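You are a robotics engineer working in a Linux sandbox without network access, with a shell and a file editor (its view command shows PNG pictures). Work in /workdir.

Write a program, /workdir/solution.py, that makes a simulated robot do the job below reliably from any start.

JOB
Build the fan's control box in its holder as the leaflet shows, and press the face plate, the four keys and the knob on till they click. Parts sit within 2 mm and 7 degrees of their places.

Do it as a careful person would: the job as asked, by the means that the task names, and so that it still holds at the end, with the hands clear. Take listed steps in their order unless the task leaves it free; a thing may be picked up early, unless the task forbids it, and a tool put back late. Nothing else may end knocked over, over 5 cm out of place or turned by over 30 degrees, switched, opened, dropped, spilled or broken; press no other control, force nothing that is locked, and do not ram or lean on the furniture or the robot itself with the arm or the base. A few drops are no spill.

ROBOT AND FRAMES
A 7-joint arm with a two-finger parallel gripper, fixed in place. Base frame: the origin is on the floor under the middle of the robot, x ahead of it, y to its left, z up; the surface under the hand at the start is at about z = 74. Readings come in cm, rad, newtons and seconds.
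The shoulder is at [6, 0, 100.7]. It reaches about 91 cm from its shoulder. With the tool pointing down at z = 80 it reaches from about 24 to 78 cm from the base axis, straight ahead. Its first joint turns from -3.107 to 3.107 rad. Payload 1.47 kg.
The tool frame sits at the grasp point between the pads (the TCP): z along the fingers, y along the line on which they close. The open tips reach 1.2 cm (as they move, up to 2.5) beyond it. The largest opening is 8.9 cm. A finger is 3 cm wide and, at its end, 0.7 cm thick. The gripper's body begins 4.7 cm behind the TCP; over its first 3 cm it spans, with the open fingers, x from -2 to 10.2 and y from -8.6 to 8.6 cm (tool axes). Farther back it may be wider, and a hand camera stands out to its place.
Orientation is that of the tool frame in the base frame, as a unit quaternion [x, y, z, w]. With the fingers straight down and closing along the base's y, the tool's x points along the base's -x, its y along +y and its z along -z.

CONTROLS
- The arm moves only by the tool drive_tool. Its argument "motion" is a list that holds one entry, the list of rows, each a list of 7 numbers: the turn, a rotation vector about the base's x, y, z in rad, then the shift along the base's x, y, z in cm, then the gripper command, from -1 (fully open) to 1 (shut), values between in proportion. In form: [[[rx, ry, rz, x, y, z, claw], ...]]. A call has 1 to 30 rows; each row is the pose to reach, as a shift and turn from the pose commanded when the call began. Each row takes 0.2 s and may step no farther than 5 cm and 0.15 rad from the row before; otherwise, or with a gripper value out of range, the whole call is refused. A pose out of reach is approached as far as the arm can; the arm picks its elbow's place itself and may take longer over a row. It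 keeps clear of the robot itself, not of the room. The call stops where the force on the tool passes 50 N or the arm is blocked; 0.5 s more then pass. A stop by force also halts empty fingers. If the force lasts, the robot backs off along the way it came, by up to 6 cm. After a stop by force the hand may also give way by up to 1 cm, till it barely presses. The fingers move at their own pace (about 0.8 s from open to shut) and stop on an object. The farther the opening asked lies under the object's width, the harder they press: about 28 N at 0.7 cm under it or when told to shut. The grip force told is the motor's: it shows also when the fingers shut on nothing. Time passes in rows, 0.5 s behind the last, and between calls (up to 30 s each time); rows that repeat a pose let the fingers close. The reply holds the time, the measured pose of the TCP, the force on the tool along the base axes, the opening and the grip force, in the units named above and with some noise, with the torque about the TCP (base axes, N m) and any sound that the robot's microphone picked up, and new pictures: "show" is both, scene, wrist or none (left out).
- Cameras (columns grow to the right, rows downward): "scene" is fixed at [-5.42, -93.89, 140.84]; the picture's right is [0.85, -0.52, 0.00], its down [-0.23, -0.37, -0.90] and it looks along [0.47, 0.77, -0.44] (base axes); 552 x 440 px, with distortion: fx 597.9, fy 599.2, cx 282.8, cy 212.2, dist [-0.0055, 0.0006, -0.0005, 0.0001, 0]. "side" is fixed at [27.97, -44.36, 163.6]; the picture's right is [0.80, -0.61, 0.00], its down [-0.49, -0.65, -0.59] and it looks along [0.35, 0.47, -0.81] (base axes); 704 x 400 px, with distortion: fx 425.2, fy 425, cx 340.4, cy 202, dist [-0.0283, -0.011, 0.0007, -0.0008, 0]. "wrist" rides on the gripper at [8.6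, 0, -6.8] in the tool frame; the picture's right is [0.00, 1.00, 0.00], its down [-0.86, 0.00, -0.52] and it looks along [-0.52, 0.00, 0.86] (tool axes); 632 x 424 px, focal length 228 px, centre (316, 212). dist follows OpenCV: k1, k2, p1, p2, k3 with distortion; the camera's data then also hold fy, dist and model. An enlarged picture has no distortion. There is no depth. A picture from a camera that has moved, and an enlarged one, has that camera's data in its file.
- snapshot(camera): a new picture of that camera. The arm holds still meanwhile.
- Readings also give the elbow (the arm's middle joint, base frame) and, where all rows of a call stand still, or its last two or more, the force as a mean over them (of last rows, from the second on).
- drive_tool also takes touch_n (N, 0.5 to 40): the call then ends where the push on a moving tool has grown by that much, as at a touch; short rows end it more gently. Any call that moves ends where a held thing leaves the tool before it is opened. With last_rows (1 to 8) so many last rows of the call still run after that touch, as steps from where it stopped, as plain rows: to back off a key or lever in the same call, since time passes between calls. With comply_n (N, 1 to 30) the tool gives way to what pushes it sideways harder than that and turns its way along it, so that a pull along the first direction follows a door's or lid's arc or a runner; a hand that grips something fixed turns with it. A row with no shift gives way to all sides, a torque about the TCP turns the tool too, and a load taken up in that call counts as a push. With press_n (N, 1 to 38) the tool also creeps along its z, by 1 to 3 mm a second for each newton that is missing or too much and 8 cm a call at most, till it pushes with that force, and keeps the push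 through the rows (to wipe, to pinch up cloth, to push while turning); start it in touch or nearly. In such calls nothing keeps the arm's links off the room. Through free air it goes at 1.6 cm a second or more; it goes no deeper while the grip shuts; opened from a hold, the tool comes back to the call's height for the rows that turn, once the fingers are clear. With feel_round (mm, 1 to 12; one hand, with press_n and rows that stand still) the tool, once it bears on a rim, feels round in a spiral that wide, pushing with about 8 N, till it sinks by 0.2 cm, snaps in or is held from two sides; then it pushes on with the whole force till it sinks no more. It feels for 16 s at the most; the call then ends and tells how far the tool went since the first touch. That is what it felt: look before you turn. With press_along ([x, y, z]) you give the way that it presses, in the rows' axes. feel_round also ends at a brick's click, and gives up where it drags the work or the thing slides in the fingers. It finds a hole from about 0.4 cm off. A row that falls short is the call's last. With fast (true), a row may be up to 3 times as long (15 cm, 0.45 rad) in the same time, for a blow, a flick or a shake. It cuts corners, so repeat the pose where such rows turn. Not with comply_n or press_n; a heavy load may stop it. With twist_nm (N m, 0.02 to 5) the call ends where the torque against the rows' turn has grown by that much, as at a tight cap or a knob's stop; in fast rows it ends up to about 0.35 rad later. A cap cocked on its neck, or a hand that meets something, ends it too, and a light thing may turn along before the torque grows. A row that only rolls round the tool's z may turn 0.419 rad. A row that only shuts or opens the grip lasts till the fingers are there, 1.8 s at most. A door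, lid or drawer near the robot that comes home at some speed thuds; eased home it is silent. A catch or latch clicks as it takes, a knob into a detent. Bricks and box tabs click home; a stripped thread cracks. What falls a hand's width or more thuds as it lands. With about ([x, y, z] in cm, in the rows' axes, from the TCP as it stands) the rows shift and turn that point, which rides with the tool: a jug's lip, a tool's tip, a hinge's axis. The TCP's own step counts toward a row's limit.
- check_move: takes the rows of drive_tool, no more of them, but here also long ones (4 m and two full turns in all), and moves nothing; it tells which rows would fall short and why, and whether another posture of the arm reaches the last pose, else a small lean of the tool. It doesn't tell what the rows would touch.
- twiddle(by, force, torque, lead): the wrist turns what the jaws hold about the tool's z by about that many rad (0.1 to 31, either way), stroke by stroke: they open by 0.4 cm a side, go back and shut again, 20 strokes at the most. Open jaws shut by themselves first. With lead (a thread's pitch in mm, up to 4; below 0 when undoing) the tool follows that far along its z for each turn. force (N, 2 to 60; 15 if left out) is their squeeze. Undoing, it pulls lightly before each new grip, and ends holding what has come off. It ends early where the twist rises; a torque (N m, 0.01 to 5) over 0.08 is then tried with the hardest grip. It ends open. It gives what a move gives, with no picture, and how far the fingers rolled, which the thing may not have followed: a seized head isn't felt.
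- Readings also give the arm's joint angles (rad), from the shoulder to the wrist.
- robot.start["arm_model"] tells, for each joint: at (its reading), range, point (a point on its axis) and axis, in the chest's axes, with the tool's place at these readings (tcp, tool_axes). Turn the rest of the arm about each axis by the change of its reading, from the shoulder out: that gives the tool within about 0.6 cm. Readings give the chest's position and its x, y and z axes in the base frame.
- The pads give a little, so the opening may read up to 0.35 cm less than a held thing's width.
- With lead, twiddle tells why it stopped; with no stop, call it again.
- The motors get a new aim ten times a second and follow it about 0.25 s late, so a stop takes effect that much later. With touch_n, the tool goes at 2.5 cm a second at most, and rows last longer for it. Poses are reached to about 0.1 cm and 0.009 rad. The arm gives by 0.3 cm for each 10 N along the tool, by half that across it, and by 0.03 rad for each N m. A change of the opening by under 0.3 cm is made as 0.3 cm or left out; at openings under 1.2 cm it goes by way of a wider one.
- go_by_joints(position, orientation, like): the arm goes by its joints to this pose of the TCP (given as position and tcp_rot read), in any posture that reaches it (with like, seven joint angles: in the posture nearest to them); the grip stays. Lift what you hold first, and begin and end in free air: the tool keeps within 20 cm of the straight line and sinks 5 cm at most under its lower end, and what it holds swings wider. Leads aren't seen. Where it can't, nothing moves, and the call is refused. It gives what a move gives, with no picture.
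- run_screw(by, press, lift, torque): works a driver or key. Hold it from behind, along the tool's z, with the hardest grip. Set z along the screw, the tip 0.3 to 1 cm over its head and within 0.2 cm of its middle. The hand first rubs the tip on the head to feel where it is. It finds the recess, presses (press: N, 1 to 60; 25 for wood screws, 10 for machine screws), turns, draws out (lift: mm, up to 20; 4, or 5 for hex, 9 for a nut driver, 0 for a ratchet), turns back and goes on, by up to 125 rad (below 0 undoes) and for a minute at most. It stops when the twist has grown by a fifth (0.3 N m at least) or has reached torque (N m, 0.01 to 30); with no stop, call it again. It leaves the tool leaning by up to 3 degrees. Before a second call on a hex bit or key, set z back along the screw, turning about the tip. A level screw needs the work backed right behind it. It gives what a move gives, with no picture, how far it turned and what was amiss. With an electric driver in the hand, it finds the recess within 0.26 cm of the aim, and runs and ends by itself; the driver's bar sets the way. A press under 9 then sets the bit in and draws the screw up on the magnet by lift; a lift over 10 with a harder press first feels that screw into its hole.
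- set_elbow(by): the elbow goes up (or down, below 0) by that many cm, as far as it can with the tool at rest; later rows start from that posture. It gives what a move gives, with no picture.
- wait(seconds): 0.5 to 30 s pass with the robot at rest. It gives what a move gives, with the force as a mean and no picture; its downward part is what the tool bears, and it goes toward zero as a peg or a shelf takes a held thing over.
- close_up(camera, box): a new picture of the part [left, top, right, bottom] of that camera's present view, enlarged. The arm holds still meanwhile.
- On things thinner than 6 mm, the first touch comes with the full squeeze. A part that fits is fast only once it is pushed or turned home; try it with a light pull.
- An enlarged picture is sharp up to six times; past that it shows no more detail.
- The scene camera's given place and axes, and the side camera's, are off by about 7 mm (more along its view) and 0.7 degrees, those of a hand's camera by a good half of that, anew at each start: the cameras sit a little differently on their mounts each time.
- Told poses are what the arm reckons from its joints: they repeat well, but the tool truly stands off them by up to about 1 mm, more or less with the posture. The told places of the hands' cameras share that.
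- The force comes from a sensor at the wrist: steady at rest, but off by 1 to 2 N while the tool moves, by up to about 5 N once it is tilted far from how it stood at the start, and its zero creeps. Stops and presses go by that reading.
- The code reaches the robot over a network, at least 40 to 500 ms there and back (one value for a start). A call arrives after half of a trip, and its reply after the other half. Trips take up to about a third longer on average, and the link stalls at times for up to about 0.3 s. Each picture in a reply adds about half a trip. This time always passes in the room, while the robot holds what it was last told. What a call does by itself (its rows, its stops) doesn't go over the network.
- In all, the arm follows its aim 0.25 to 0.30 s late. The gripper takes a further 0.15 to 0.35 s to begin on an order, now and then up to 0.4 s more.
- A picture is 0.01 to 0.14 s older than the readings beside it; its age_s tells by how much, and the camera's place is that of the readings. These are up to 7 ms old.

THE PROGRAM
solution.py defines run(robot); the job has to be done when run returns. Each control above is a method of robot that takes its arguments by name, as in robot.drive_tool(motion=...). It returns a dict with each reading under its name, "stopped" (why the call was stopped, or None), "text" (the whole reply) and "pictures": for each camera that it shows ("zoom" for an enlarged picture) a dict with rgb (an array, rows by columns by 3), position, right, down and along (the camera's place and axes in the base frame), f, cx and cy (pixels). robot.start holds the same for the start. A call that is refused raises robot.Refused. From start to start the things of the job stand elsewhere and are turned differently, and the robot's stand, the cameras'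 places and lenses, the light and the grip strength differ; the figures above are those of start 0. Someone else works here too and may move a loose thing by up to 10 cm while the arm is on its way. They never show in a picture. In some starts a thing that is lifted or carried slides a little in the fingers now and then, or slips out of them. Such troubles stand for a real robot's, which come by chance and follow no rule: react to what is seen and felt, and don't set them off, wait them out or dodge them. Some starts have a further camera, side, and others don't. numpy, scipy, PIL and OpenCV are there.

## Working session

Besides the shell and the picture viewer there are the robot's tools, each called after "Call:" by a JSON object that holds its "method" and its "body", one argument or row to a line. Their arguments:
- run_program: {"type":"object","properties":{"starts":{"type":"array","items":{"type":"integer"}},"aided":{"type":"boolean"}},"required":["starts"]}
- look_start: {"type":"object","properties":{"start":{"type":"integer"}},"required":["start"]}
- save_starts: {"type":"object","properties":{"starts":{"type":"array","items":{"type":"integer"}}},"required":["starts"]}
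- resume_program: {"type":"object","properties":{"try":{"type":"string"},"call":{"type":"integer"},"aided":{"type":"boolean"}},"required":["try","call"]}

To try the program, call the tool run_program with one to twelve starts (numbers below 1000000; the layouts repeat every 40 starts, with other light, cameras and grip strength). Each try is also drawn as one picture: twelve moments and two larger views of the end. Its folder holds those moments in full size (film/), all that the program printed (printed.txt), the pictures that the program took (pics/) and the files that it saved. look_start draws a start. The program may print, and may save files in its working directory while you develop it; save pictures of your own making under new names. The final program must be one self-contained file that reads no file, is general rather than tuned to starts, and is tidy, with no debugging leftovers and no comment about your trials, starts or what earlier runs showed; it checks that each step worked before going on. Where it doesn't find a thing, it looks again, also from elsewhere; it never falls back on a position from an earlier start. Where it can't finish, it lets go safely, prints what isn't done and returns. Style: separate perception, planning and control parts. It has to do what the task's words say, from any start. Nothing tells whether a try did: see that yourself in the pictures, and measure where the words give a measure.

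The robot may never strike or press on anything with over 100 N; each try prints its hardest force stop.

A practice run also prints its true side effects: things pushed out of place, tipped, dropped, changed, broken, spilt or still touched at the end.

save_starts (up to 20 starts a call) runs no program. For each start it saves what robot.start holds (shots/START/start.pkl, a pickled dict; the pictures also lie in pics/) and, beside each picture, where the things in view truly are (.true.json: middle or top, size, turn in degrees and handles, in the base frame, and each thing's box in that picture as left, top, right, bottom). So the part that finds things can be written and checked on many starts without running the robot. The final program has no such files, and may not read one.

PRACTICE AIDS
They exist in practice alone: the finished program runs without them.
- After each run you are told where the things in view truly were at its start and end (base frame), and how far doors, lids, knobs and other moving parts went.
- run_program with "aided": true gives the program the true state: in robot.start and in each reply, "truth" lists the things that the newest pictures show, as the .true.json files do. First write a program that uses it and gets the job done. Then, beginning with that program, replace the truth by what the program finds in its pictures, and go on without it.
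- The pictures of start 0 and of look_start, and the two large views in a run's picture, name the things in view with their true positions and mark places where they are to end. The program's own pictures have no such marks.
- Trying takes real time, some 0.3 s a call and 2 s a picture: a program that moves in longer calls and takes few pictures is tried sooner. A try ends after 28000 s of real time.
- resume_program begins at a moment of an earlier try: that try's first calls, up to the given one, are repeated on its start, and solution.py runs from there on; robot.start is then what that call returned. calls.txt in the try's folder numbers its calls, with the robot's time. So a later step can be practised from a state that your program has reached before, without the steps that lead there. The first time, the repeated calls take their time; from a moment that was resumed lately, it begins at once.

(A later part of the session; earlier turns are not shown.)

```bash
cd /workdir; cat src/20_fitting.py src/30_survey.py | head -c 29900
```

```text
# ======================================================================================
# Perception: pictures, and fitting the models to their edges
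# ======================================================================================

class View:
    """A picture of the wrist camera.  mount is how the camera sits off its told place."""

    def __init__(self, picture, tool, gap, mount):
        self.rgb = np.asarray(picture['rgb'])
        self.f = picture['f']
        self.centre = np.array([picture['cx'], picture['cy']])
        self.size = np.array(self.rgb.shape[1::-1])
        self.told = shift(*picture['position'])
        axes = np.column_stack([picture['right'], picture['down'], picture['along']])
        self.told[:3, :3] = Rotation.from_matrix(axes).as_matrix()
        self.tool, self.gap = tool, gap
        self.hand = hand_shape(round(gap, 1))
        self.mount = mount
        self.cache = {}

    @property
    def camera(self):
        return self.told @ self.mount

    def in_hand(self):
        """The same picture, with the tool frame as its world."""
        view = copy.copy(self)
        view.told, view.tool = inv(self.tool) @ self.told, np.eye(4)
        return view

    def pixels(self, points):
        """Where points given in the camera's frame show."""
        return self.centre + self.f * points[..., :2] / np.maximum(points[..., 2:], 0.5)

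    def project(self, points):
        return self.pixels(apply(inv(self.camera), points))

    def pixel_size(self, point):
        return max(apply(inv(self.camera), point)[2], 8.0) / self.f

    def gradients(self, blur):
        if blur not in self.cache:
            tone = cv2.GaussianBlur(np.sqrt(self.rgb.astype(np.float32) + 4), (0, 0), blur)
            gain = blur / 8
            self.cache[blur] = cv2.Sobel(tone, -1, 1, 0, scale=gain), cv2.Sobel(tone, -1, 0, 1, scale=gain)
        return self.cache[blur]

    def edge_maps(self, scale):
        """For eight directions, how clearly each pixel of the shrunk picture lies on such an edge."""
        if ('maps', scale) not in self.cache:
            small = cv2.resize(np.sqrt(self.rgb.astype(np.float32) + 4), None, fx=1 / scale, fy=1 / scale,
                               interpolation=cv2.INTER_AREA)
            small = cv2.GaussianBlur(small, (0, 0), 0.8)
            gx, gy = cv2.Sobel(small, -1, 1, 0, scale=1 / 8), cv2.Sobel(small, -1, 0, 1, scale=1 / 8)
            across = [np.linalg.norm(gx * np.float32(np.cos(a)) + gy * np.float32(np.sin(a)), axis=2)
                      for a in np.arange(8) * np.pi / 8]
            maps = [np.maximum(across[k] - across[(k + 4) % 8], 0) for k in range(8)]
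            self.cache['maps', scale] = np.array([m / (m + 0.25) for m in maps])
        return self.cache['maps', scale]


def visible_edges(view, shape, pose, others=(), spacing=5.0):
    """Points along the shape's visible edges: in its frame, in the picture, their edges' normals and numbers."""
    to_camera = inv(view.camera) @ pose
    eye = inv(to_camera)[:3, 3]
    edges = shape.edges(eye)
    ends = view.pixels(apply(to_camera, edges))
    run = ends[:, 1] - ends[:, 0]
    length = np.linalg.norm(run, axis=1) + 1e-9
    total = np.cumsum(np.minimum(length, 1500))
    marks = np.arange(spacing / 2, total[-1], spacing)
    which = np.searchsorted(total, marks)
    part = ((total[which] - marks) / np.minimum(length, 1500)[which])[:, None]
    points = edges[which, 0] * part + edges[which, 1] * (1 - part)
    normals = run[which][:, ::-1] * (-1, 1) / length[which, None]
    spots = view.pixels(apply(to_camera, points))
    keep = np.flatnonzero(((spots > 4) & (spots < view.size - 5)).all(1))
    keep = keep[~shape.hides(eye, points[keep])]
    if shape is not view.hand:
        others = [(view.hand, view.tool), *others]
    for other, where in others:
        to_other = inv(where) @ pose
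        keep = keep[~other.hides(apply(to_other, eye), apply(to_other, points[keep]))]
    return points[keep], spots[keep], normals[keep], which[keep]


def balanced(normals):
    """Shares for edge points that give the few across a long thing a say against the many along it."""
    bins = np.round(np.arctan2(normals[:, 1], normals[:, 0]) / (np.pi / 8)).astype(int) % 8
    counts = np.bincount(bins, minlength=8)
    shares = (counts + (np.roll(counts, 1) + np.roll(counts, -1)) / 2 + 3)[bins] ** -0.6
    return bins, shares / shares.sum()


@dataclass
class Matches:
    """Model points of one view, with the picture's edges found next to them."""
    view: View
    points: np.ndarray
    spots: np.ndarray
    normals: np.ndarray
    weights: np.ndarray
    shares: np.ndarray      # of all model points, found or not
    clarity: np.ndarray
    tried: int

    def misses(self, to_camera):
        return ((self.view.pixels(apply(to_camera, self.points)) - self.spots) * self.normals).sum(1)


def match_edges(view, shape, pose, others, radius):
    """Looks across each visible model edge, radius pixels either way, for the picture's edge."""
    points, spots, normals, edges = visible_edges(view, shape, pose, others)
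    if len(points) == 0:
        return Matches(view, points, spots, normals, *np.zeros((3, 0)), 0)
    steps = np.arange(-radius - 1, radius + 2)
    grid = (spots[:, None] + steps[:, None] * normals[:, None]).astype(np.float32)
    gx, gy = (cv2.remap(g, grid, None, cv2.INTER_LINEAR) for g in view.gradients(1.1))
    nx, ny = normals[:, 0, None, None], normals[:, 1, None, None]
    across = np.linalg.norm(gx * nx + gy * ny, axis=2)
    along = np.linalg.norm(gx * ny - gy * nx, axis=2)[:, 1:-1]
    here = across[:, 1:-1]
    peaks = (here >= across[:, :-2]) & (here > across[:, 2:]) & (here > 0.07) & (here > 1.5 * along)
    merit = peaks * np.sqrt(here) * np.exp(-2 * (steps[1:-1] / (radius + 1)) ** 2)
    rows, best = np.arange(len(points)), merit.argmax(1)
    left, top, right = (across[rows, best + k] for k in range(3))
    offset = steps[best + 1] + 0.5 * (left - right) / np.minimum(left - 2 * top + right, -1e-9)
    found = merit[rows, best] > 0
    # The points of an edge share their errors, so each edge counts as about one measurement.
    noise = 0.4 + 0.012 / view.pixel_size(apply(pose, shape.middle))
    clarity = np.minimum(top / 0.3, 1)
    weights = clarity * min(1.5 * len(set(edges)), 30) / len(points) / noise ** 2
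    return Matches(view, points[found], (spots + offset[:, None] * normals)[found], normals[found],
                   weights[found], balanced(normals)[1][found], clarity[found], len(points))


def solve(misses, weights, start, sigma, tolerance):
    """Robust least squares for misses(x), with x expected within sigma of zero."""
    base = misses(start)
    slopes = np.column_stack([(misses(start + 1e-5 * axis) - base) / 1e-5 for axis in np.eye(len(start))])
    prior = 1 / np.square(sigma)
    step = np.zeros(len(start))
    for round_ in range(7):
        width = tolerance * (2 if round_ < 2 else 1)
        trust = weights / (1 + ((base + slopes @ step) / width) ** 2) ** 2
        step = -np.linalg.solve(slopes.T @ (slopes * trust[:, None]) + np.diag(prior),
                                slopes.T @ (trust * base) + prior * start)
    return start + step


@dataclass
class Fit:
    pose: np.ndarray
    support: float      # the share of the model's edges that the pictures confirm, in the worst view
    strength: float     # the same over all views, with faint edges counting less


def assess(shape, pose, views, others=()):
    shares, strengths = [], []
    for view in views:
        allowed = 1.0 + 0.02 / view.pixel_size(apply(pose, shape.middle))
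        found = match_edges(view, shape, pose, others, int(allowed) + 2)
        if found.tried >= 12:
            close = np.abs(found.misses(inv(view.camera) @ pose)) < allowed
            shares.append(found.shares[close].sum())
            strengths.append((found.shares * found.clarity)[close].sum())
    return Fit(pose, min(shares, default=0.0), np.mean(strengths or [0.0]))


def refine(shape, pose, views, sigma, others=(), reach=0.15, expected=None, pivot=None):
    """Fits the pose to the edges within reach (cm) of it; sigma is its spread about the expected pose."""
    expected = pose if expected is None else expected
    pivot = shape.middle if pivot is None else pivot
    state = np.r_[apply(pose, pivot) - apply(expected, pivot), rotation_of(pose @ inv(expected))]
    for share in (1, 0.7, 0.5, 0.3, 0.2, 0.15):
        radii = [int(np.clip(share * reach / view.pixel_size(apply(pose, shape.middle)), 3, 30)) for view in views]
        found = [match_edges(view, shape, pose, others, radius) for view, radius in zip(views, radii)]
        if sum(len(m.points) for m in found) < 8:
            break
        to_cameras = [inv(view.camera) for view in views]

        def misses(x):
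            moved = nudged(expected, x, pivot)
            return np.concatenate([m.misses(to_camera @ moved) for m, to_camera in zip(found, to_cameras)])

        tolerance = np.concatenate([np.full(len(m.points), 0.4 * radius) for m, radius in zip(found, radii)])
        state = solve(misses, np.concatenate([m.weights for m in found]), state, sigma, tolerance)
        pose = nudged(expected, state, pivot)
    return assess(shape, pose, views, others)


def rate(shape, pose, moves, views, others, grain):
    """For each small shift of the pose, how well the shape's edges lie on the pictures', to about grain (cm)."""
    scores = []
    for view in views:
        scale = max(1, int(round(grain / view.pixel_size(apply(pose, shape.middle)))))
        points, spots, normals, _ = visible_edges(view, shape, pose, others, 3.0 * scale)
        if len(points) < 8:
            continue
        thin = slice(None, None, max(1, len(points) // 120))
        world, spots, normals = apply(pose, points[thin]), spots[thin], normals[thin]
        slopes = np.stack([(view.project(world + 0.1 * axis) - spots) / 0.1 for axis in np.eye(3)], 1)
        maps = view.edge_maps(scale)
        at = ((spots[:, None] + 0.5 + moves @ slopes) / scale).astype(np.int32)
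        bins, shares = balanced(normals)
        scores.append(shares @ maps[bins[:, None], np.clip(at[..., 1], 0, maps.shape[1] - 1),
                                    np.clip(at[..., 0], 0, maps.shape[2] - 1)])
    return np.mean(scores, 0) if scores else np.zeros(len(moves))


def scan(shape, poses, views, span, others=(), step=0.07):
    """Slides each pose over a level square of +-span; gives the best of each, best first."""
    line = np.arange(-round(span / step), round(span / step) + 1) * step
    moves = lattice(line, line, [0.0])
    ranked = []
    for pose in poses:
        scores = rate(shape, pose, moves, views, others, step)
        ranked.append((scores.max(), shift(*moves[scores.argmax()]) @ pose))
    return [pose for _, pose in sorted(ranked, key=lambda entry: -entry[0])]


# How far a pose may be off what is expected: shifts along x, y, z, then turns about them.
FLAT = np.array([1, 1, 0.003, 0.0005, 0.0005, 0.3])         # it rests squarely at a known height
LEVEL = np.array([1, 1, 0.04, 0.001, 0.001, 0.3])           # the same, allowing for the arm's own error
FREE = np.array([1, 1, 0.3, 0.1, 0.1, 0.3])                 # it may lean on something
UNCALIBRATED = np.array([1, 1, 1, 0.015, 0.015, 0.3])       # the camera's own place is still unknown
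GRIPPED = np.array([0.08, 0.04, 0.003, 0.002, 0.002, 0.005])  # in the tool frame: just grasped
SLID = np.array([0.15, 0.03, 0.15, 0.003, 0.04, 0.005])      # in the tool frame: it may have slid


def calibrate(holder_views, holder_poses, hand_views):
    """The camera's mount and the holder's fit that agree best with all views of holder and fingers."""
    holder = SHAPES['holder']
    start = place(*holder_poses[0][:3, 3], yaw_of(holder_poses[0]))
    # The unknowns: the mount, the holder's pose, and the arm's own small error in each view of the holder.
    sigma = np.array([0.4, 0.4, 1.0, 0.008, 0.008, 0.008, 2, 2, 2, 0.001, 0.001, 0.1]
                     + [0.02, 0.02, 0.015, 0.0005, 0.0005, 0.0005] * len(holder_views))

    def unpack(x):
        pose = nudged(start, x[6:12], holder.middle)
        seen = [nudged(pose, error, holder.middle) for error in x[12:].reshape(-1, 6)]
        return shift(*x[:3]) @ turn(*x[3:6]), pose, seen

    def adjust(state, poses, on_hand, tolerances):
        on_holder = [match_edges(view, holder, pose, (), 3) for view, pose in zip(holder_views, poses)]

        def misses(x):
            mount, _, seen = unpack(x)
            return np.concatenate([m.misses(inv(m.view.told @ mount) @ pose) for m, pose in zip(on_holder, seen)]
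                                  + [m.misses(inv(m.view.told @ mount)) for m in on_hand])

        for tolerance in tolerances:
            state = solve(misses, np.concatenate([m.weights for m in on_holder + on_hand]), state, sigma, tolerance)
        for view in holder_views + hand_views:
            view.mount = unpack(state)[0]
        return state

    def fingers(view):
        view = view.in_hand()
        view.hand = finger_edges(view.gap)
        rough = scan(view.hand, [shift(z=z) for z in np.arange(-3, 4) * 0.1], [view], 0.5, step=0.04)[0]
        options = []
        for gap in view.gap + np.arange(-4, 5) * 0.04:
            view.hand = finger_edges(gap)
            options.append((refine(view.hand, rough, [view], UNCALIBRATED, reach=0.08), view.hand))
        fit, view.hand = max(options, key=lambda option: option[0].strength)
        return match_edges(view, view.hand, fit.pose, (), 2)

    state = adjust(np.zeros(len(sigma)), holder_poses, [], (60, 20, 6, 2))
    on_hand = [fingers(view) for view in hand_views]
    for tolerances in ((20, 6, 2), (1.5,), (1.5,)):
        state = adjust(state, unpack(state)[2], on_hand, tolerances)
    mount, pose, _ = unpack(state)
    return mount, assess(holder, pose, holder_views)


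# ======================================================================================
# Perception: finding the things on the table by their colour and size
# ======================================================================================

def chroma(rgb):
    """Per pixel: red and blue against green (as logarithms), and the brightness."""
    smooth = cv2.GaussianBlur(rgb.astype(np.float32), (0, 0), 0.8) + 3
    logs = np.log(smooth)
    return logs[..., 0] - logs[..., 1], logs[..., 2] - logs[..., 1], smooth.max(2)


def table_colour(views):
    """The chroma of the green table top, which serves as the white balance."""
    red, blue, bright = np.concatenate([np.reshape(chroma(view.rgb[::3, ::3]), (3, -1)) for view in views], 1)
    green = (red < -0.06) & (blue < -0.05) & (blue > -0.45) & (bright > 50)
    return np.median(red[green]), np.median(blue[green])


def tints(view, table):
    """For each material, how much each pixel looks like it (0 to 1)."""
    red, blue, bright = chroma(view.rgb)
    red, blue = red - table[0], blue - table[1]

    def near(r, b, inner, outer):
        return ramp(np.hypot(red - r, blue - b), outer, inner)

    green = near(0, 0, 0.08, 0.15)
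    lit = bright[green > 0.9]
    level = np.percentile(lit, 60) if len(lit) > 2000 else 125.0
    backdrop = cv2.resize(np.where(green > 0.5, bright, np.minimum(bright, level)), None, fx=0.25, fy=0.25)
    backdrop = cv2.resize(cv2.medianBlur(backdrop.clip(0, 255).astype(np.uint8), 15), tuple(view.size))
    grey = near(0.18, 0.16, 0.09, 0.15)
    black = np.maximum(ramp(bright / np.maximum(backdrop, 0.4 * level), 0.7, 0.5),
                       grey * ramp(bright / level, 0.85, 0.65)) * near(0.1, 0.1, 0.25, 0.35)
    light = ramp(bright / level, 0.3, 0.5)
    return {
        'table': green * (1 - black),
        'any': 1 - green * (1 - black),
        'black': black,
        'metal': np.maximum(grey, black),
        'steel': grey * light,
        'white': near(0.19, 0.15, 0.1, 0.16) * ramp(bright / np.maximum(backdrop, 1), 0.9, 1.25),
        'cream': near(0.24, 0.03, 0.08, 0.14) * light,
        'paper': near(0.22, 0.08, 0.12, 0.18) * light,
        'grey': near(0.1, 0.24, 0.07, 0.14) * light,
        'wood': near(0.4, -0.17, 0.12, 0.2),
        'rack': ramp(red, 0.15, 0.25) * ramp(blue, -0.02, -0.1),
        'red': ramp(red, 0.45, 0.7) * ramp(blue, -0.2, -0.05),
        'orange': ramp(red, 0.45, 0.6) * ramp(blue, -0.15, -0.3),
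        'yellow': ramp(blue, -0.25, -0.4) * ramp(red, 0.55, 0.42),
        'blue': ramp(blue - red, 0.3, 0.5) * ramp(blue, 0.25, 0.4),
    }


def cover(mask, view, points):
    """Clears the mask where the convex hull of the points shows."""
    local = apply(inv(view.camera), points)
    if (local[:, 2] > 0.5).sum() >= 3:
        spots = np.clip(view.pixels(local[local[:, 2] > 0.5]), -5000, 5000)
        cv2.fillConvexPoly(mask, cv2.convexHull(spots.astype(np.int32)), 0)


class Survey:
    """Maps of the table from above, merged from several views, and the search for things in them."""

    CELL = 0.25
    XS, YS = np.arange(16, 104, CELL), np.arange(-64, 76, CELL)

    def __init__(self, views, table, table_z, leaflet=None):
        self.views, self.table_z = views, table_z
        self.weights = [self.open_part(view, leaflet) * self.steepness(view) for view in views]
        self.tints = [{tint: (255 * weight * share).astype(np.uint8) for tint, share in tints(view, table).items()}
                      for view, weight in zip(views, self.weights)]
        self.grid = np.stack(np.meshgrid(self.XS, self.YS, [0.0], indexing='ij'), -1)[:, :, 0]
        self.layers = {}
        self.top = self.table_top()
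        self.free = self.top.copy()
        if leaflet is not None:
            self.claim(SHAPES['leaflet'], leaflet, 0.8)

    @staticmethod
    def steepness(view):
        """How much each pixel counts: the more, the more nearly it looks straight down."""
        spots = np.stack(np.meshgrid(*(np.arange(n) for n in view.size)), -1)
        rays = np.dstack([(spots - view.centre) / view.f, np.ones(spots.shape[:2])]) @ view.camera[:3, :3].T
        return ((np.minimum(rays[..., 2], 0) ** 2 / (rays ** 2).sum(-1)) ** 2).astype(np.float32)

    @staticmethod
    def open_part(view, leaflet):
        mask = np.ones(view.rgb.shape[:2], np.float32)
        for low, high in view.hand.fingers:
            cover(mask, view, apply(view.tool, corners(low - 0.25, high + 0.25)))
        cover(mask, view, apply(view.tool, corners((-2, -9, -5.5), (2.2, 9, -4.0))))
        if leaflet is not None:
            face = [(x, 0.51 * z, z) for x in (-21.8, 21.8) for z in np.linspace(0, 26.5, 12)]
            cover(mask, view, apply(leaflet, face + [(x, 16, 0) for x in (-21.8, 21.8)]))
        return mask

    def spread(self, pictures, height):
        """The sum of one picture for each view, as they fall on the map at that height."""
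        cells = np.array([[0, self.CELL, self.XS[0]], [self.CELL, 0, self.YS[0]], [0, 0, self.table_z + height], [0, 0, 1]])
        total = 0
        for view, picture in zip(self.views, pictures):
            lens = np.array([[view.f, 0, view.centre[0], 0], [0, view.f, view.centre[1], 0], [0, 0, 1, 0]])
            total += cv2.warpPerspective(picture.astype(np.float32), lens @ inv(view.camera) @ cells,
                                         (len(self.YS), len(self.XS)), flags=cv2.INTER_LINEAR | cv2.WARP_INVERSE_MAP)
        return total

    def layer(self, tint, height):
        if (tint, height) not in self.layers:
            self.layers[tint, height] = (self.spread([maps[tint] for maps in self.tints], height) / 255
                                         / (self.spread(self.weights, height) + 0.01))
        return self.layers[tint, height]

    def table_top(self):
        """The cells that lie well inside the green table top."""
        green = (cv2.GaussianBlur(self.layer('table', 0), (0, 0), 0.5 / self.CELL) > 0.6).astype(np.uint8)
        green = cv2.morphologyEx(green, cv2.MORPH_OPEN, np.ones((9, 9), np.uint8))
        outlines = cv2.findContours(green, cv2.RETR_EXTERNAL, cv2.CHAIN_APPROX_SIMPLE)[0]
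        large = [outline for outline in outlines if cv2.contourArea(outline) * self.CELL ** 2 > 150]
        top = np.zeros(green.shape, np.float32)
        if large:
            cv2.fillConvexPoly(top, cv2.convexHull(np.concatenate(large)), 1)
        return cv2.erode(top, np.ones((21, 21), np.uint8), borderValue=0)

    def mean_over(self, layer, length, width, yaw, band=None):
        """The layer's mean over a rectangle (a disc if yaw is None), or over a band round it."""
        half = int((np.hypot(length, width) / 2 + (band[1] if band else 0) * 1.5) / self.CELL) + 1
        x, y = np.mgrid[-half:half + 1, -half:half + 1] * self.CELL
        if yaw is None:
            beyond = np.hypot(x, y) - length / 2
        else:
            c, s = np.cos(yaw), np.sin(yaw)
            beyond = np.maximum(np.abs(x * c + y * s) - length / 2, np.abs(y * c - x * s) - width / 2)
        kernel = (beyond > band[0]) & (beyond <= band[1]) if band else ramp(beyond, self.CELL / 2, -self.CELL / 2)
        return cv2.filter2D(layer, -1, (kernel / kernel.sum()).astype(np.float32))

    def peaks(self, scores, yaws, count, least, apart=(1.5, 1.5)):
        """The best places in score maps, one map for each yaw: a list of (score, pose)."""
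        best, which = np.max(scores, 0) * self.free, np.argmax(scores, 0)
        found = []
        while len(found) < count and best.max() > least:
            i, j = np.unravel_index(best.argmax(), best.shape)
            pose = place(self.XS[i], self.YS[j], self.table_z, yaws[which[i, j]] or 0.0)
            found.append((best[i, j], pose))
            best[(np.abs(apply(inv(pose), self.grid)[..., :2]) < apart).all(-1)] = 0
        return found

    def patches(self, tint, height, length, width=None, count=3, least=0.25, blind=0.0):
        """Places of a rectangle (a disc without width) of a tint; blind is the share for just not being table."""
        layer = (1 - blind) * self.layer(tint, height) + blind * self.layer('any', height)
        yaws = [None] if width is None else list(np.arange(0, 180, 5 if length > 5 else 15) * DEG)
        width = width or length
        scores = [self.mean_over(layer, length, width, yaw) - self.mean_over(layer, length, width, yaw, (0.4, 1.1))
                  for yaw in yaws]
        return self.peaks(scores, yaws, count, least, (max(length, 1.5), max(width, 1.5)))

    def posts(self, count):
        """Places of upright stems: black all the way up, and thin."""
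        layers = [self.layer('black', height) for height in (1.3, 2.2, 3.2)]
        inside = np.mean([self.mean_over(layer, 0.7, 0.7, None) for layer in layers], 0)
        around = np.mean([self.mean_over(layer, 1.0, 1.0, None, (0.5, 1.1)) for layer in layers], 0)
        return self.peaks([inside - around], [None], count, 0.25)

    def leaflet(self):
        """The leaflet's pose, from its lower edge: paper behind it, none in front of it or beside it."""
        paper = self.layer('paper', 0)
        yaws = list(np.arange(-135, -44, 1.5) * DEG)
        scores = []
        for yaw in yaws:
            strip = self.mean_over(paper, 42, 2, yaw)
            behind = np.array([-np.sin(yaw), np.cos(yaw)]) / self.CELL
            front, back = (cv2.warpAffine(strip, np.float32([[1, 0, k * behind[1]], [0, 1, k * behind[0]]]),
                                          strip.shape[::-1]) for k in (1.2, -1.2))
            scores.append(back - front)
        found = self.peaks(scores, yaws, 1, 0.35)
        return found[0][1] if found else None

    def footprint(self, shape, pose, margin):
        local = apply(inv(pose), self.grid + apply(pose, shape.middle)[2] * UP)
        return ((local > shape.low - margin) & (local < shape.high + margin)).all(-1)

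    @classmethod
    def cells(cls, points):
        """The map's indices for points."""
        return tuple(np.clip(np.searchsorted(axis, points[:, k]), 0, len(axis) - 1)
                     for k, axis in enumerate((cls.XS, cls.YS)))

    def claim(self, shape, pose, margin=None):
        """Rules out a thing's footprint for the searches that follow; a tall thing smears farther on the map."""
        margin = 0.2 + 0.27 * np.ptp(apply(pose, shape.corners)[:, 2]) if margin is None else margin
        self.free[self.footprint(shape, pose, margin)] = 0

    def candidates(self, thing):
        """Likely poses of a thing that stands the right way up, best first."""
        length, width, height = thing.shape.size
        if thing.kind == 'stem':
            found = self.posts(3)
        elif thing.kind == 'lamp':
            found = self.patches('orange', 2.8, 0.8, least=0.15)
        elif thing.kind == 'key':
            found = self.patches(thing.tint, 1.3, 2.2)
        elif thing.symmetry == 0:
            found = self.patches('metal', 2.2 if thing.kind == 'timer' else 1.3, length)
        else:
            found = self.patches(thing.tint, 0.6 if height < 1 else 1.3, length, width, least=0.2)
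        return [pose for _, pose in found]

    def fallen(self, thing, near, blind):
        """Likely poses of a thing that may lie on any face, best and nearest to a point first."""
        found = []
        for face in [UP, *TUMBLES.get(thing.kind, [])]:
            sizes = np.ptp(apply(thing.shape.laid(face, (0, 0), 0), thing.shape.corners), axis=0)
            length, width = (1.2, 0.9) if thing.kind == 'lamp' and not blind else sorted(sizes[:2], reverse=True)
            tint = 'metal' if thing.kind == 'knob' else thing.tint
            for score, pose in self.patches(tint, round(0.75 * sizes[2], 1), length, max(width, 0.7), 4, 0.12, blind):
                yaw = yaw_of(pose) + (sizes[1] > sizes[0]) * np.pi / 2
                merit = score - 0.01 * level_distance(pose[:3, 3], near)
                found.append((merit, thing.shape.laid(face, pose[:3, 3], self.table_z, yaw)))
        poses = []
        for _, pose in sorted(found, key=lambda entry: -entry[0]):
            middle = apply(pose, thing.shape.middle)
            if all(level_distance(middle, apply(other, thing.shape.middle)) > 1.5 for other in poses):
                poses.append(pose)
        return poses[:4]
```

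```bash
cd /workdir; . dev/f.sh; cat dev/f.sh; f runs/027_start6 60 135 220
```

```text
f () 
{ 
    awk -v a=$2 -v b=$3 '{n=substr($1,2)+0} n>=a&&n<=b' runs/$1/log.txt | grep -vE "check_hold $" | sed -e 's/ stopped in row.*as much.*got/ TOUCH/' -e "s/{'touch_n': \([0-9.]*\)}/T\1/" -e 's/  */ /g' | cut -c1-${4:-150}
}awk: fatal: cannot open file `runs/runs/027_start6/log.txt' for reading: No such file or directory
```

```bash
cd /workdir; . dev/f.sh; f 027_start6 68 135 220; ls runs/027_start6
```

```text
[68] fit#137 recognise block (72.558,-10.579,74.027|89.56) s0.69/0.68
[68] = inspect True
[68] = find True
[68] search 
[68] find yellow key 
[68] inspect yellow key (46.750,-31.250,74.027|-105.00)
[70] fit#141 recognise yellow key (46.584,-31.460,74.027|-103.20) s0.95/0.95
[70] fit#145 recognise yellow key (46.72,-31.47,75.51| up[-0. 0. -1.] z[-0. 0. -1.]) s0.55/0.54
[70] fit#152 recognise yellow key (46.94,-30.60,75.33| up[-0. 1. 0.] z[-0.3 -0.95 0. ]) s0.56/0.45
[70] fit#155 recognise yellow key (46.93,-30.61,75.03| up[ 1. -0. 0.] z[-0.32 -0.95 0. ]) s0.56/0.44
[70] second_look yellow key 
[72] fit#161 second_look key v[70, 72] (46.512,-31.456,74.052|-103.25) s0.82/0.88
[72] fit#162 second_look key v[70, 72] (46.66,-31.46,75.51| up[-0. 0. -1.] z[-0. 0. -1.]) s0.37/0.41
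[72] fit#173 second_look key v[70, 72] (47.02,-30.53,75.31| up[ 0. 1. -0.] z[-0.3 -0.95 -0. ]) s0.26/0.29
[72] = second_look fit#161 (46.512,-31.456,74.052|-103.25) s0.82/0.88
[72] = inspect True
[72] = find True
[72] STATE 0 call 72 cpu 28 t 155.8 MB 359
[72] build_in cream case x0.0
[72] pick case grasp(0.000,0.000,3.046|0.00) w5.8 o7.2
[73] drive 1 [42.44, -19.81, 83.93] F [-0.5, 0.7, -0.2] gap 7.2 
[73] look_over case (43.095,17.984,77.072|-91.61)
[75] fit#184 look_over case v[75] (43.059,17.970,74.026|-91.69) s0.79/0.79
[75] unwind
[77] UNWOUND [0.41, -0.253, 0.009, 2.21, 0.003, 1.187, -0.002]
[79] drive 11 T5 [43.15, 18.03, 78.01] F [-0.5, 0.3, 0.1] gap 7.2 
[80] fit#185 pinpoint case v[75, 80] (43.190,17.967,73.975|-91.70 t-0.0,-0.5) s0.22/0.45
[80] fit#186 pinpoint case v[75, 80] (43.180,17.967,73.991|-91.70) s0.23/0.46
[80] = look_over False
[81] drive 1 [43.15, 18.02, 78.01] F [-0.7, 0.6, 0.0] gap 7.2 
[82] ! pick Setback the case is not where it was
[83] drive 1 [43.13, 18.02, 80.97] F [-0.4, 0.3, -0.6] gap 0.61 
[83] views_round 
[89] = views_round 
[89] recheck 
[89] search 
[89] find case 
[89] inspect case (37.000,18.500,74.027|90.00)
[91] fit#189 recognise case (36.938,18.493,74.027|-92.20) s0.86/0.86
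[91] fit#194 recognise case (36.94,18.50,75.63| up[-0. -0. -1.] z[ 0. 0. -1.]) s0.99/0.99
[91] second_look case 
[93] fit#199 second_look case v[91, 93] (36.93,18.52,75.63| up[-0. 0. -1.] z[-0. 0. -1.]) s0.96/0.96
[93] fit#200 second_look case v[91, 93] (36.934,18.518,74.019|-92.17) s0.84/0.84
[93] = second_look fit#199 (36.93,18.52,75.63| up[-0. 0. -1.] z[-0. 0. -1.]) s0.96/0.96
[93] = inspect True
[93] = find True
[93] rearrange case cream case x0.0
[93] pick case grasp(1.74,0.00,-0.97| up[ 0.82 0. -0.57] z[ 0.82 0. -0.57]) w5.8 o7.2 up[1. 0. 0.] True
[94] drive 1 [37.52, 14.37, 88.34] F [-0.6, 0.4, -0.4] gap 7.23 
[94] look_over case (36.87,16.78,76.60| up[-0.82 -0. 0.57] z[-0.03 -0.82 0.57])
[96] fit#211 look_over case v[96] (36.80,18.49,75.63| up[-0. 0. -1.] z[-0. 0. -1.]) s1.00/1.00
[96] unwind
[98] UNWOUND [0.574, -0.255, -0.01, 2.211, -0.003, 1.182, 0.003]
[100] drive 11 T5 [36.84, 16.8, 78.58] F [-0.6, 0.6, -0.1] gap 7.23 
[101] fit#212 pinpoint case v[96, 101] (36.87,18.49,75.59| up[-0. -0. -1.] z[ 0. 0. -1.]) s0.98/0.98
[101] fit#213 pinpoint case v[96, 101] (36.87,18.49,75.61| up[ 0. -0. -1.] z[ 0. -0. -1.]) s1.00/1.00
[101] = look_over True
[101] lower_round case grasp(1.74,0.00,-0.97| up[ 0.82 0. -0.57] z[ 0.82 0. -0.57]) w5.8 o7.2 up[1. 0. 0.] True
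[102] drive 3 [36.84, 16.77, 78.58] [0.638, 0.617, 0.333, -0.319] F [-0.8, 0.5, 0.3] gap 7.23 
[103] drive 7 T3 [36.76, 16.72, 77.07] F [-1.0, 0.6, 0.2] gap 7.23 
[104] drive 13 T2 [36.85, 16.69, 76.33] F [0.0, 0.4, 0.6] gap 7.23 TOUCH
[105] drive 3 [36.81, 16.72, 76.55] [0.639, 0.614, 0.334, -0.32] F [-0.6, 0.6, 0.1] gap 7.23 
[105] = lower_round True
[106] drive 1 [36.82, 16.71, 76.55] F [-1.1, 0.5, 1.3] gap 5.79 
[107] fit#214 pick case v[107] (-0.25,-0.07,-1.99| up[ 0.82 0. -0.57] z[ 0.82 0. -0.57]) s1.00/1.00
[108] set_down 
[110] drive 16 T5 [40.05, 22.1, 86.6] F [-0.9, 0.2, -1.0] gap 5.79 
[111] TRUTH cream switch case off(tool) [0.09 0.08 0.09] yaw 22.0 tilt 90
[111] fit#215 follow_slide case v[111] (-0.25,-0.07,-2.06| up[ 0.82 0. -0.57] z[ 0.82 0. -0.57]) s0.90/0.88
[111] SLIDE case [0. 0. 0.07] 0.0
[112] drive 3 [40.0, 22.24, 86.66] [0.826, 0.477, -0.259, 0.152] F [-1.2, 0.2, -1.1] gap 5.79 
[113] drive 26 T2 [39.99, 22.21, 84.7] F [-0.8, -0.1, 0.3] gap 5.79 TOUCH
[114] drive 1 [39.99, 22.21, 84.7] F [-0.9, -0.1, 0.1] gap 6.94 
[115] inspect case (39.45,21.39,82.83| up[-1. -0. -0.] z[ 0.5 0.87 -0. ])
[115] ! inspect Setback no free way was found for the hand
[115] ! set_down Setback no free way was found for the hand
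[115] ! rearrange Setback no free way was found for the hand
[116] drive 1 [39.95, 22.16, 87.7] F [-0.7, 0.1, -0.2] gap 5.79 
[116] views_round 
[122] = views_round 
[122] recheck 
[122] search 
[122] find case 
[122] inspect case (33.500,7.750,74.027|35.00)
[124] recognise None last #221
[124] recognise None last #227
[124] = inspect False
[124] inspect case (30.500,21.000,74.027|165.00)
[126] recognise None last #233
[126] recognise None last #239
[126] = inspect False
[126] inspect case (35.750,33.250,74.027|40.00)
[128] recognise None last #245
[128] fit#250 recognise case (35.62,31.78,75.63| up[-0. -0. -1.] z[-0. 0. -1.]) s0.38/0.32
[128] second_look case 
[130] fit#252 second_look case v[128, 130] (35.65,31.78,75.63| up[-0. -0. -1.] z[-0. 0. -1.]) s0.19/0.20
[130] = second_look fit#258 (34.57,32.50,77.41| up[ 0.14 -0.09 -0.99] z[ 0.03 0.16 -0.99]) s0.33/0.28
[130] = inspect False
[130] inspect case (43.000,31.750,74.027|135.00)
[132] recognise None last #268
[132] recognise None last #274
[132] = inspect False
[132] = find False
[132] find case 
[132] inspect case (36.750,10.500,74.027|5.00)
[134] recognise None last #280
[134] fit#286 recognise case (35.40,10.69,75.63| up[-0. 0. -1.] z[ 0. 0. -1.]) s0.44/0.39
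[134] second_look case 
calls.txt
film
film.png
fits.pkl
log.txt
pics
printed.txt
solution.py
state00.pkl
```

```bash
cd /workdir; . dev/f.sh; f 027_start7 205 262 200; grep -n "inspect bar\|recognise bar\|block" runs/027_start7/log.txt | head
```

```text
[205] in_seat black stem x-6.6 stem 0.0
[206] fit#212 locate_base case v[206] (61.073,7.940,75.106|-89.77) s0.78/0.76
[206] fit#213 sits_at stem v[206] (60.998,14.494,75.501|-179.50) s0.87/0.87
[206] SEAT stem True [-0.08 -0.04 0. ] 0.87
[208] fit#214 locate_base case v[208] (61.077,7.895,75.106|-89.86) s0.93/0.92
[208] fit#215 sits_at stem v[208] (61.040,14.468,75.508|-179.85) s0.98/0.97
[208] SEAT stem True [ 0. -0.04 0. ] 0.98
[208] = in_seat True
[208] STATE 5 call 208 cpu 36 t 417.5 MB 358
[208] build_in steel bar x-3.0
[208] pick bar grasp(0.000,0.000,2.540|180.00) w2.0 o2.7
[209] drive 1 [54.25, 12.79, 87.41] F [-0.3, -0.1, -0.4] gap 2.67 
[209] look_over bar (76.819,-2.953,76.644|-93.27)
[211] fit#216 look_over bar v[211] (76.835,-2.834,74.104|86.72) s0.77/0.77
[213] drive 13 T5 [76.78, -2.92, 77.63] F [-0.3, -0.3, -0.6] gap 2.67 
[214] fit#217 pinpoint bar v[211, 214] (76.831,-2.858,74.300|86.73 t1.1,-0.1) s0.26/0.44
[214] fit#218 pinpoint bar v[211, 214] (76.831,-2.896,74.136|86.70) s0.25/0.42
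[214] = look_over False
[215] drive 1 [76.79, -2.92, 77.64] F [-0.3, -0.2, -0.5] gap 2.67 
[216] ! pick Setback the bar is not where it was
[217] drive 1 [76.73, -2.93, 80.59] F [-0.4, -0.1, -0.6] gap 0.6 
[217] views_round 
[223] = views_round 
[223] recheck 
[223] search 
[223] find bar 
[223] inspect bar (78.750,-8.500,74.104|85.00)
[225] fit#219 recognise bar (78.696,-8.585,74.104|86.38) s0.77/0.77
[225] second_look bar 
[227] fit#223 second_look bar v[225, 227] (78.686,-8.558,74.074|86.33) s0.76/0.80
[227] = second_look fit#223 (78.686,-8.558,74.074|86.33) s0.76/0.80
[227] = inspect True
[227] = find True
[227] rearrange bar steel bar x-3.0
[227] ! rearrange Stuck the bar cannot be grasped where it lies
[227] ! build_in Stuck the bar cannot be grasped where it lies
[227] STATE 6 call 227 cpu 41 t 453.4 MB 358
[227] build_in orange contact x0.6
[227] pick contact grasp(0.000,-1.150,3.897|-90.00) w1.2 o1.9
[228] drive 1 [67.53, -2.37, 87.17] F [-0.2, -0.2, -0.7] gap 1.93 
[228] look_over contact (62.343,-9.111,78.380|-179.88)
[230] fit#234 look_over contact v[230] (63.481,-8.927,74.484|-89.79) s0.70/0.62
[232] drive 9 T5 [62.37, -9.1, 79.87] F [-0.2, -0.2, -0.7] gap 1.93 
[233] fit#235 pinpoint contact v[230, 233] (63.531,-9.019,74.411|-89.97 t0.7,-1.1) s0.84/0.86
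[233] fit#236 pinpoint contact v[230, 233] (63.490,-9.046,74.415|-89.82) s0.67/0.80
[233] = look_over True
[233] lower_round contact grasp(0.000,-1.150,3.897|-90.00) w1.2 o1.9
[234] drive 3 [62.32, -9.05, 79.86] [1.0, 0.001, 0.003, 0.001] F [0.0, -0.1, -0.4] gap 1.93 
[235] drive 8 T3 [62.3, -9.05, 78.31] F [0.0, -0.1, -0.6] gap 1.93 
[235] = lower_round True
[236] drive 1 [62.3, -9.05, 78.32] F [-0.1, -0.2, -0.5] gap 1.2 
[237] fit#237 pick contact v[237] (-1.170,0.022,-3.902|90.00 t-0.0,0.1) s0.89/0.88
[238] insert orange contact x0.6
[240] TRUTH copper speed contact off(tool) [0.03 0. 0.07] yaw -90.0 tilt 0
[240] fit#238 follow_slide contact v[240] (-1.178,0.037,-3.913|90.00 t0.0,-0.8) s0.95/0.95
[242] drive 10 T5 [58.12, 7.34, 80.89] F [-0.1, -0.1, -0.6] gap 1.2 
[243] TRUTH copper speed contact off(tool) [0.01 0.02 0.04] yaw -90.0 tilt 0
[243] fit#239 follow_slide contact v[243] (-1.212,0.053,-3.912|89.97 t0.0,0.8) s0.87/0.87
[243] fit#240 locate_base case v[243] (61.077,7.881,75.106|-89.87) s0.84/0.83
[244] drive 3 [58.11, 7.35, 80.65] [1.0, 0.001, -0.004, -0.002] F [-0.2, 0.0, -0.7] gap 1.2 
[245] drive 13 T6 [58.13, 7.27, 79.34] F [-0.4, 0.1, -0.2] gap 1.2 TOUCH
[246] drive 1 [58.13, 7.27, 79.33] F [-0.1, 0.1, -0.6] gap 1.8 
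[247] in_seat orange contact x0.6 contact 0.0
[248] fit#241 locate_base case v[248] (61.088,7.876,75.106|-89.95) s0.86/0.84
[248] fit#242 sits_at contact v[248] (59.353,7.201,75.507|-89.55) s0.74/0.74
[248] SEAT contact True [ 0.04 -0.08 0. ] 0.74
[250] fit#243 locate_base case v[250] (61.082,7.893,75.106|-89.91) s0.96/0.96
[250] fit#244 sits_at contact v[250] (59.396,7.205,75.498|-89.86) s0.97/0.97
[250] SEAT contact True [ 0.12 -0.08 0. ] 0.97
[250] = in_seat True
[250] STATE 7 call 250 cpu 42 t 494.5 MB 358
[250] build_in orange contact x-1.8
[250] pick contact grasp(0.000,-1.150,3.897|-90.00) w1.2 o1.9
[251] drive 1 [52.22, 6.28, 86.09] F [0.1, -0.1, -0.5] gap 1.8 
[251] look_over contact (62.349,-12.111,78.380|-179.88)
[253] fit#245 look_over contact v[253] (63.575,-12.028,74.484|-90.05) s0.96/0.94
[255] drive 9 T5 [62.36, -12.13, 79.87] F [-0.2, -0.2, -0.4] gap 1.8 
[256] fit#246 pinpoint contact v[253, 256] (63.520,-12.081,74.545|-90.03 t-0.6,1.2) s0.94/0.93
[256] fit#247 pinpoint contact v[253, 256] (63.568,-12.059,74.544|-90.15) s0.85/0.86
[256] = look_over True
[256] lower_round contact grasp(0.000,-1.150,3.897|-90.00) w1.2 o1.9
[257] drive 3 [62.42, -12.02, 79.9] [1.0, 0.0, -0.001, -0.001] F [-0.2, -0.3, -0.5] gap 1.8 
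[258] drive 7 T3 [62.37, -12.04, 78.42] F [-0.1, -0.2, -0.7] gap 1.8 
[258] = lower_round True
[259] drive 1 [62.37, -12.04, 78.43] F [0.0, -0.1, -0.7] gap 1.2 
[260] fit#248 pick contact v[260] (-1.186,0.021,-3.893|89.99 t-0.0,-0.3) s0.91/0.83
[261] insert orange contact x-1.8
36:[46] inspect bar (76.750,-3.000,74.104|85.00)
37:[48]   fit#100 recognise bar (76.819,-2.953,74.104|86.73) s0.77/0.77
90:[68] find block  
91:[68] inspect block (72.500,-0.750,74.104|90.00)
92:[70]   fit#139 recognise block (72.576,-0.553,74.104|90.05) s0.70/0.67
93:[70] second_look block  
94:[72]   fit#141 second_look block v[70, 72] (72.500,-0.577,74.119|89.97) s0.62/0.63
312:[223] inspect bar (78.750,-8.500,74.104|85.00)
313:[225]   fit#219 recognise bar (78.696,-8.585,74.104|86.38) s0.77/0.77
```

```bash
cd /workdir; . dev/f.sh; f 027_start15 276 318 200
```

```text
[277] fit#235 locate_base case v[277] (56.072,23.059,74.931|-89.87) s0.92/0.91
[277] fit#236 sits_at contact v[277] (54.367,27.224,75.335|-89.67) s0.92/0.92
[277] SEAT contact True [ 0.08 -0.04 0. ] 0.92
[277] = in_seat True
[277] STATE 9 call 277 cpu 37 t 511.7 MB 359
[277] build_in yellow rail x-3.0
[277] pick rail grasp(-5.100,0.000,4.172|180.00) w0.4 o1.8
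[278] drive 1 [48.07, 23.74, 85.83] F [0.1, 0.3, -0.1] gap 1.81 
[278] look_over rail (58.528,-2.231,78.483|90.08)
[280] fit#237 look_over rail v[280] (58.506,-7.230,74.311|-90.02) s0.87/0.87
[282] drive 9 T5 [58.5, -2.24, 79.73] F [0.2, 0.1, -0.1] gap 1.81 
[283] fit#238 pinpoint rail v[280, 283] (58.463,-7.196,74.280|-89.93 t0.8,1.4) s0.84/0.88
[283] fit#239 pinpoint rail v[280, 283] (58.514,-7.214,74.321|-90.23) s0.87/0.88
[283] = look_over True
[283] lower_round rail grasp(-5.100,0.000,4.172|180.00) w0.4 o1.8
[284] drive 3 [58.57, -2.1, 79.73] [-0.706, 0.708, -0.002, 0.002] F [0.1, 0.0, 0.1] gap 1.81 
[285] drive 7 T3 [58.51, -2.15, 78.45] F [0.2, -0.2, 0.3] gap 1.81 
[285] = lower_round True
[286] drive 1 [58.5, -2.15, 78.55] F [-0.2, -0.6, 0.5] gap 0.4 
[287] fit#240 pick rail v[287] (-5.078,-0.031,-4.222|-179.76 t-0.0,0.1) s0.87/0.87
[288] STOP time: 530.4 | position: [58.54, -2.14, 79.66] | tcp_rot: [-0.706, 0.708, 0.003, -0.002] | force: [0.0, 0.0, 0.2] | mean force: [0.0, -0.01, 0.24] | torque: [0.02, -0.02, 0.0] | finger_gap: 
[288] drive 6 [58.54, -2.14, 79.66] F [0.0, 0.0, 0.2] gap 0.0 stopped in row 6: the held thing left the tool; the commanded pose is now the measured one
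[288] ! pick Slipped it slipped out of the fingers
[289] drive 1 [58.55, -2.14, 79.65] F [0.0, 0.1, 0.1] gap 0.61 
[289] views_round 
[295] = views_round 
[295] recheck 
[295] search 
[295] find rail 
[295] inspect rail (67.000,13.750,73.931|90.00)
[297] fit#242 recognise rail (67.827,15.115,74.311|89.98) s0.69/0.61
[297] recognise None last #250
[297] second_look rail 
[299] fit#251 second_look rail v[297, 299] (67.826,15.111,74.296|90.00) s0.12/0.33
[299] = second_look fit#261 (67.932,15.123,74.804|90.02 t-0.3,-20.8) s0.59/0.56
[299] = inspect True
[299] = find True
[299] pick rail grasp(-5.100,0.000,4.172|180.00) w0.4 o1.8
[300] drive 1 [58.58, 19.95, 87.61] F [0.1, -0.6, 0.6] gap 1.81 
[300] look_over rail (66.449,10.043,78.730|-89.98 t-0.3,-20.8)
[302] drive 3 [68.85, 9.33, 83.34] [0.693, 0.697, 0.126, 0.133] F [0.1, 0.3, 0.3] gap 1.81 
[303] fit#262 look_over rail v[303] (67.909,15.049,74.805|90.10 t-0.3,-20.9) s0.60/0.53
[305] drive 8 T5 [65.72, 10.12, 80.56] F [0.0, 0.1, 0.2] gap 1.81 
[306] fit#263 pinpoint rail v[303, 306] (67.973,14.984,74.590|90.03 t-0.6,-22.6) s0.46/0.44
[306] fit#264 pinpoint rail v[303, 306] (67.579,14.873,74.317|90.92) s0.29/0.15
[306] = look_over True
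[306] lower_round rail grasp(-5.100,0.000,4.172|180.00) w0.4 o1.8
[307] drive 3 [65.54, 9.91, 80.56] [0.692, 0.695, 0.136, 0.14] F [0.0, 0.1, 0.4] gap 1.81 
[308] drive 10 T3 [66.35, 9.91, 78.5] F [0.0, 0.5, 0.2] gap 1.81 
[308] = lower_round True
[309] drive 1 [66.35, 9.91, 78.5] F [0.0, 0.4, 0.4] gap 0.0 
[310] drive 1 [66.35, 9.91, 78.5] F [0.0, 0.2, 0.2] gap 1.81 
[311] ! pick Setback the rail is not where it was
[312] drive 1 [65.12, 9.92, 81.51] F [0.3, -0.1, 0.1] gap 0.61 
[312] views_round 
[318] = views_round 
[318] recheck 
[318] search 
[318] find rail 
[318] inspect rail (67.250,14.250,73.931|90.00)
```

```bash
cd /workdir; cat dev/tplan2.py | head -60; grep -n "block\|recognise bar\|second_look bar" runs/027_start15/log.txt | head -20
```

```text
from tplan import *
np.set_printoptions(suppress=True,precision=2,linewidth=200)
def lean_of(p): return np.arctan2(p[2,0],-p[2,2])/DEG
for kind,face in (('stem',Y),('lamp',Y),('contact',Y),('contact',X),('rail',Y),('key',-UP),('key',X),('key',Y),('knob',-UP),('timer',Y),('plate',-UP)):
  for yaw in (0,100,200,290):
    sc=Scene(74); sc.top=np.ones((len(Survey.XS),len(Survey.YS)))
    sc.things=[Thing('holder','wood',place(61,8,74,-np.pi/2),True)]
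    t=Thing(kind,'black',SHAPES[kind].laid(face,(52,-15),74,yaw*DEG),True); sc.things.append(t)
    out=[]; t0=time.time()
    for it in range(4):
        now=turns_left(t,face_of(t.pose))
        if now==0: break
        g=next((g for turns in range(now+1) if (g:=plan_any_grasp(sc,t,turns))),None)
        if not g: out.append('NONE'); break
        turns=turns_left(t,g.up)
        spots=list(islice(plan_set_down(sc,t,inv(g.tool),g,t.centre),20))
        if not spots: out.append('NOSPOT'); break
        sp=next((s for s in spots if turns==0 or plan_any_grasp(*sc.supposing(t,s),turns-1)),spots[0])
        pts=apply(inv(g.tool),pad_contacts(t,g.tool[:3,1])); bite=np.minimum(1.47-abs(pts[:,0]),tip_reach(g.width)-.13-pts[:,2]).max()
        out.append(f'w{g.width:.1f} lean {lean_of(t.pose@g.tool):.0f}->{lean_of(sp@g.tool):.0f} bite{bite:.2f} tw{wrist_twist(t.pose@g.tool)/DEG:.0f},{wrist_twist(sp@g.tool)/DEG:.0f} t{turns}')
        t.pose=t.right_way_up(sp)
    print(kind,face,yaw,' | '.join(out),f'{time.time()-t0:.0f}s',flush=True)
35:[46]   fit#101 recognise bar (66.942,20.548,74.801|97.06) s0.70/0.67
```

```bash
cd /workdir; . dev/f.sh; f 027_start11 428 446 260
```

```text
[428] fit#361 look_over plate v[428] (63.556,25.585,73.921|-149.95) s0.98/0.97
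[430] drive 11 T5 [63.56, 25.65, 78.03] F [0.4, -0.2, -0.1] gap 7.04 
[431] fit#362 pinpoint plate v[428, 431] (63.543,25.612,73.949|-149.96 t0.0,0.2) s0.99/0.98
[431] fit#363 pinpoint plate v[428, 431] (63.545,25.611,73.948|-149.96) s0.98/0.97
[431] = look_over True
[431] lower_round plate grasp(0.000,0.000,2.526|0.00) w5.8 o7.2
[432] drive 3 [63.55, 25.66, 78.04] [0.966, 0.259, 0.001, -0.001] F [0.4, -0.3, -0.1] gap 7.04 
[433] drive 8 T3 [63.54, 25.55, 76.53] F [0.5, -0.4, 0.0] gap 7.04 
[433] = lower_round True
[434] drive 1 [63.56, 25.55, 76.56] F [0.7, -0.2, 0.1] gap 5.8 
[435] fit#364 pick plate v[435] (-0.044,-0.026,-2.612|-0.05 t-0.0,0.2) s0.99/0.98
[436] insert grey plate x0.0
[437] STOP time: 773.4 | position: [64.06, 21.82, 83.12] | tcp_rot: [0.944, 0.33, -0.002, 0.004] | force: [0.5, -0.1, -0.2] | torque: [0.01, 0.08, 0.01] | finger_gap: 4.08 | grip_force: 2.3 | joint angles: [-0.051, 0.728, 0.548, 1.508, -0.426, 1.03, -0.065] | 
[437] drive 19 [64.06, 21.82, 83.12] F [0.5, -0.1, -0.2] gap 4.08 stopped in row 6: the held thing left the tool; the commanded pose is now the measured one
[437] ! insert Setback the arm was stopped on its way
[437] set_down 
[438] ! set_down Slipped it slipped out of the fingers
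[439] drive 1 [65.23, 21.48, 83.03] F [0.4, -0.2, -0.4] gap 0.6 
[439] views_round 
[445] = views_round 
[445] recheck 
[445] search 
[445] find plate 
[445] inspect plate (63.750,26.000,73.920|25.00)
```

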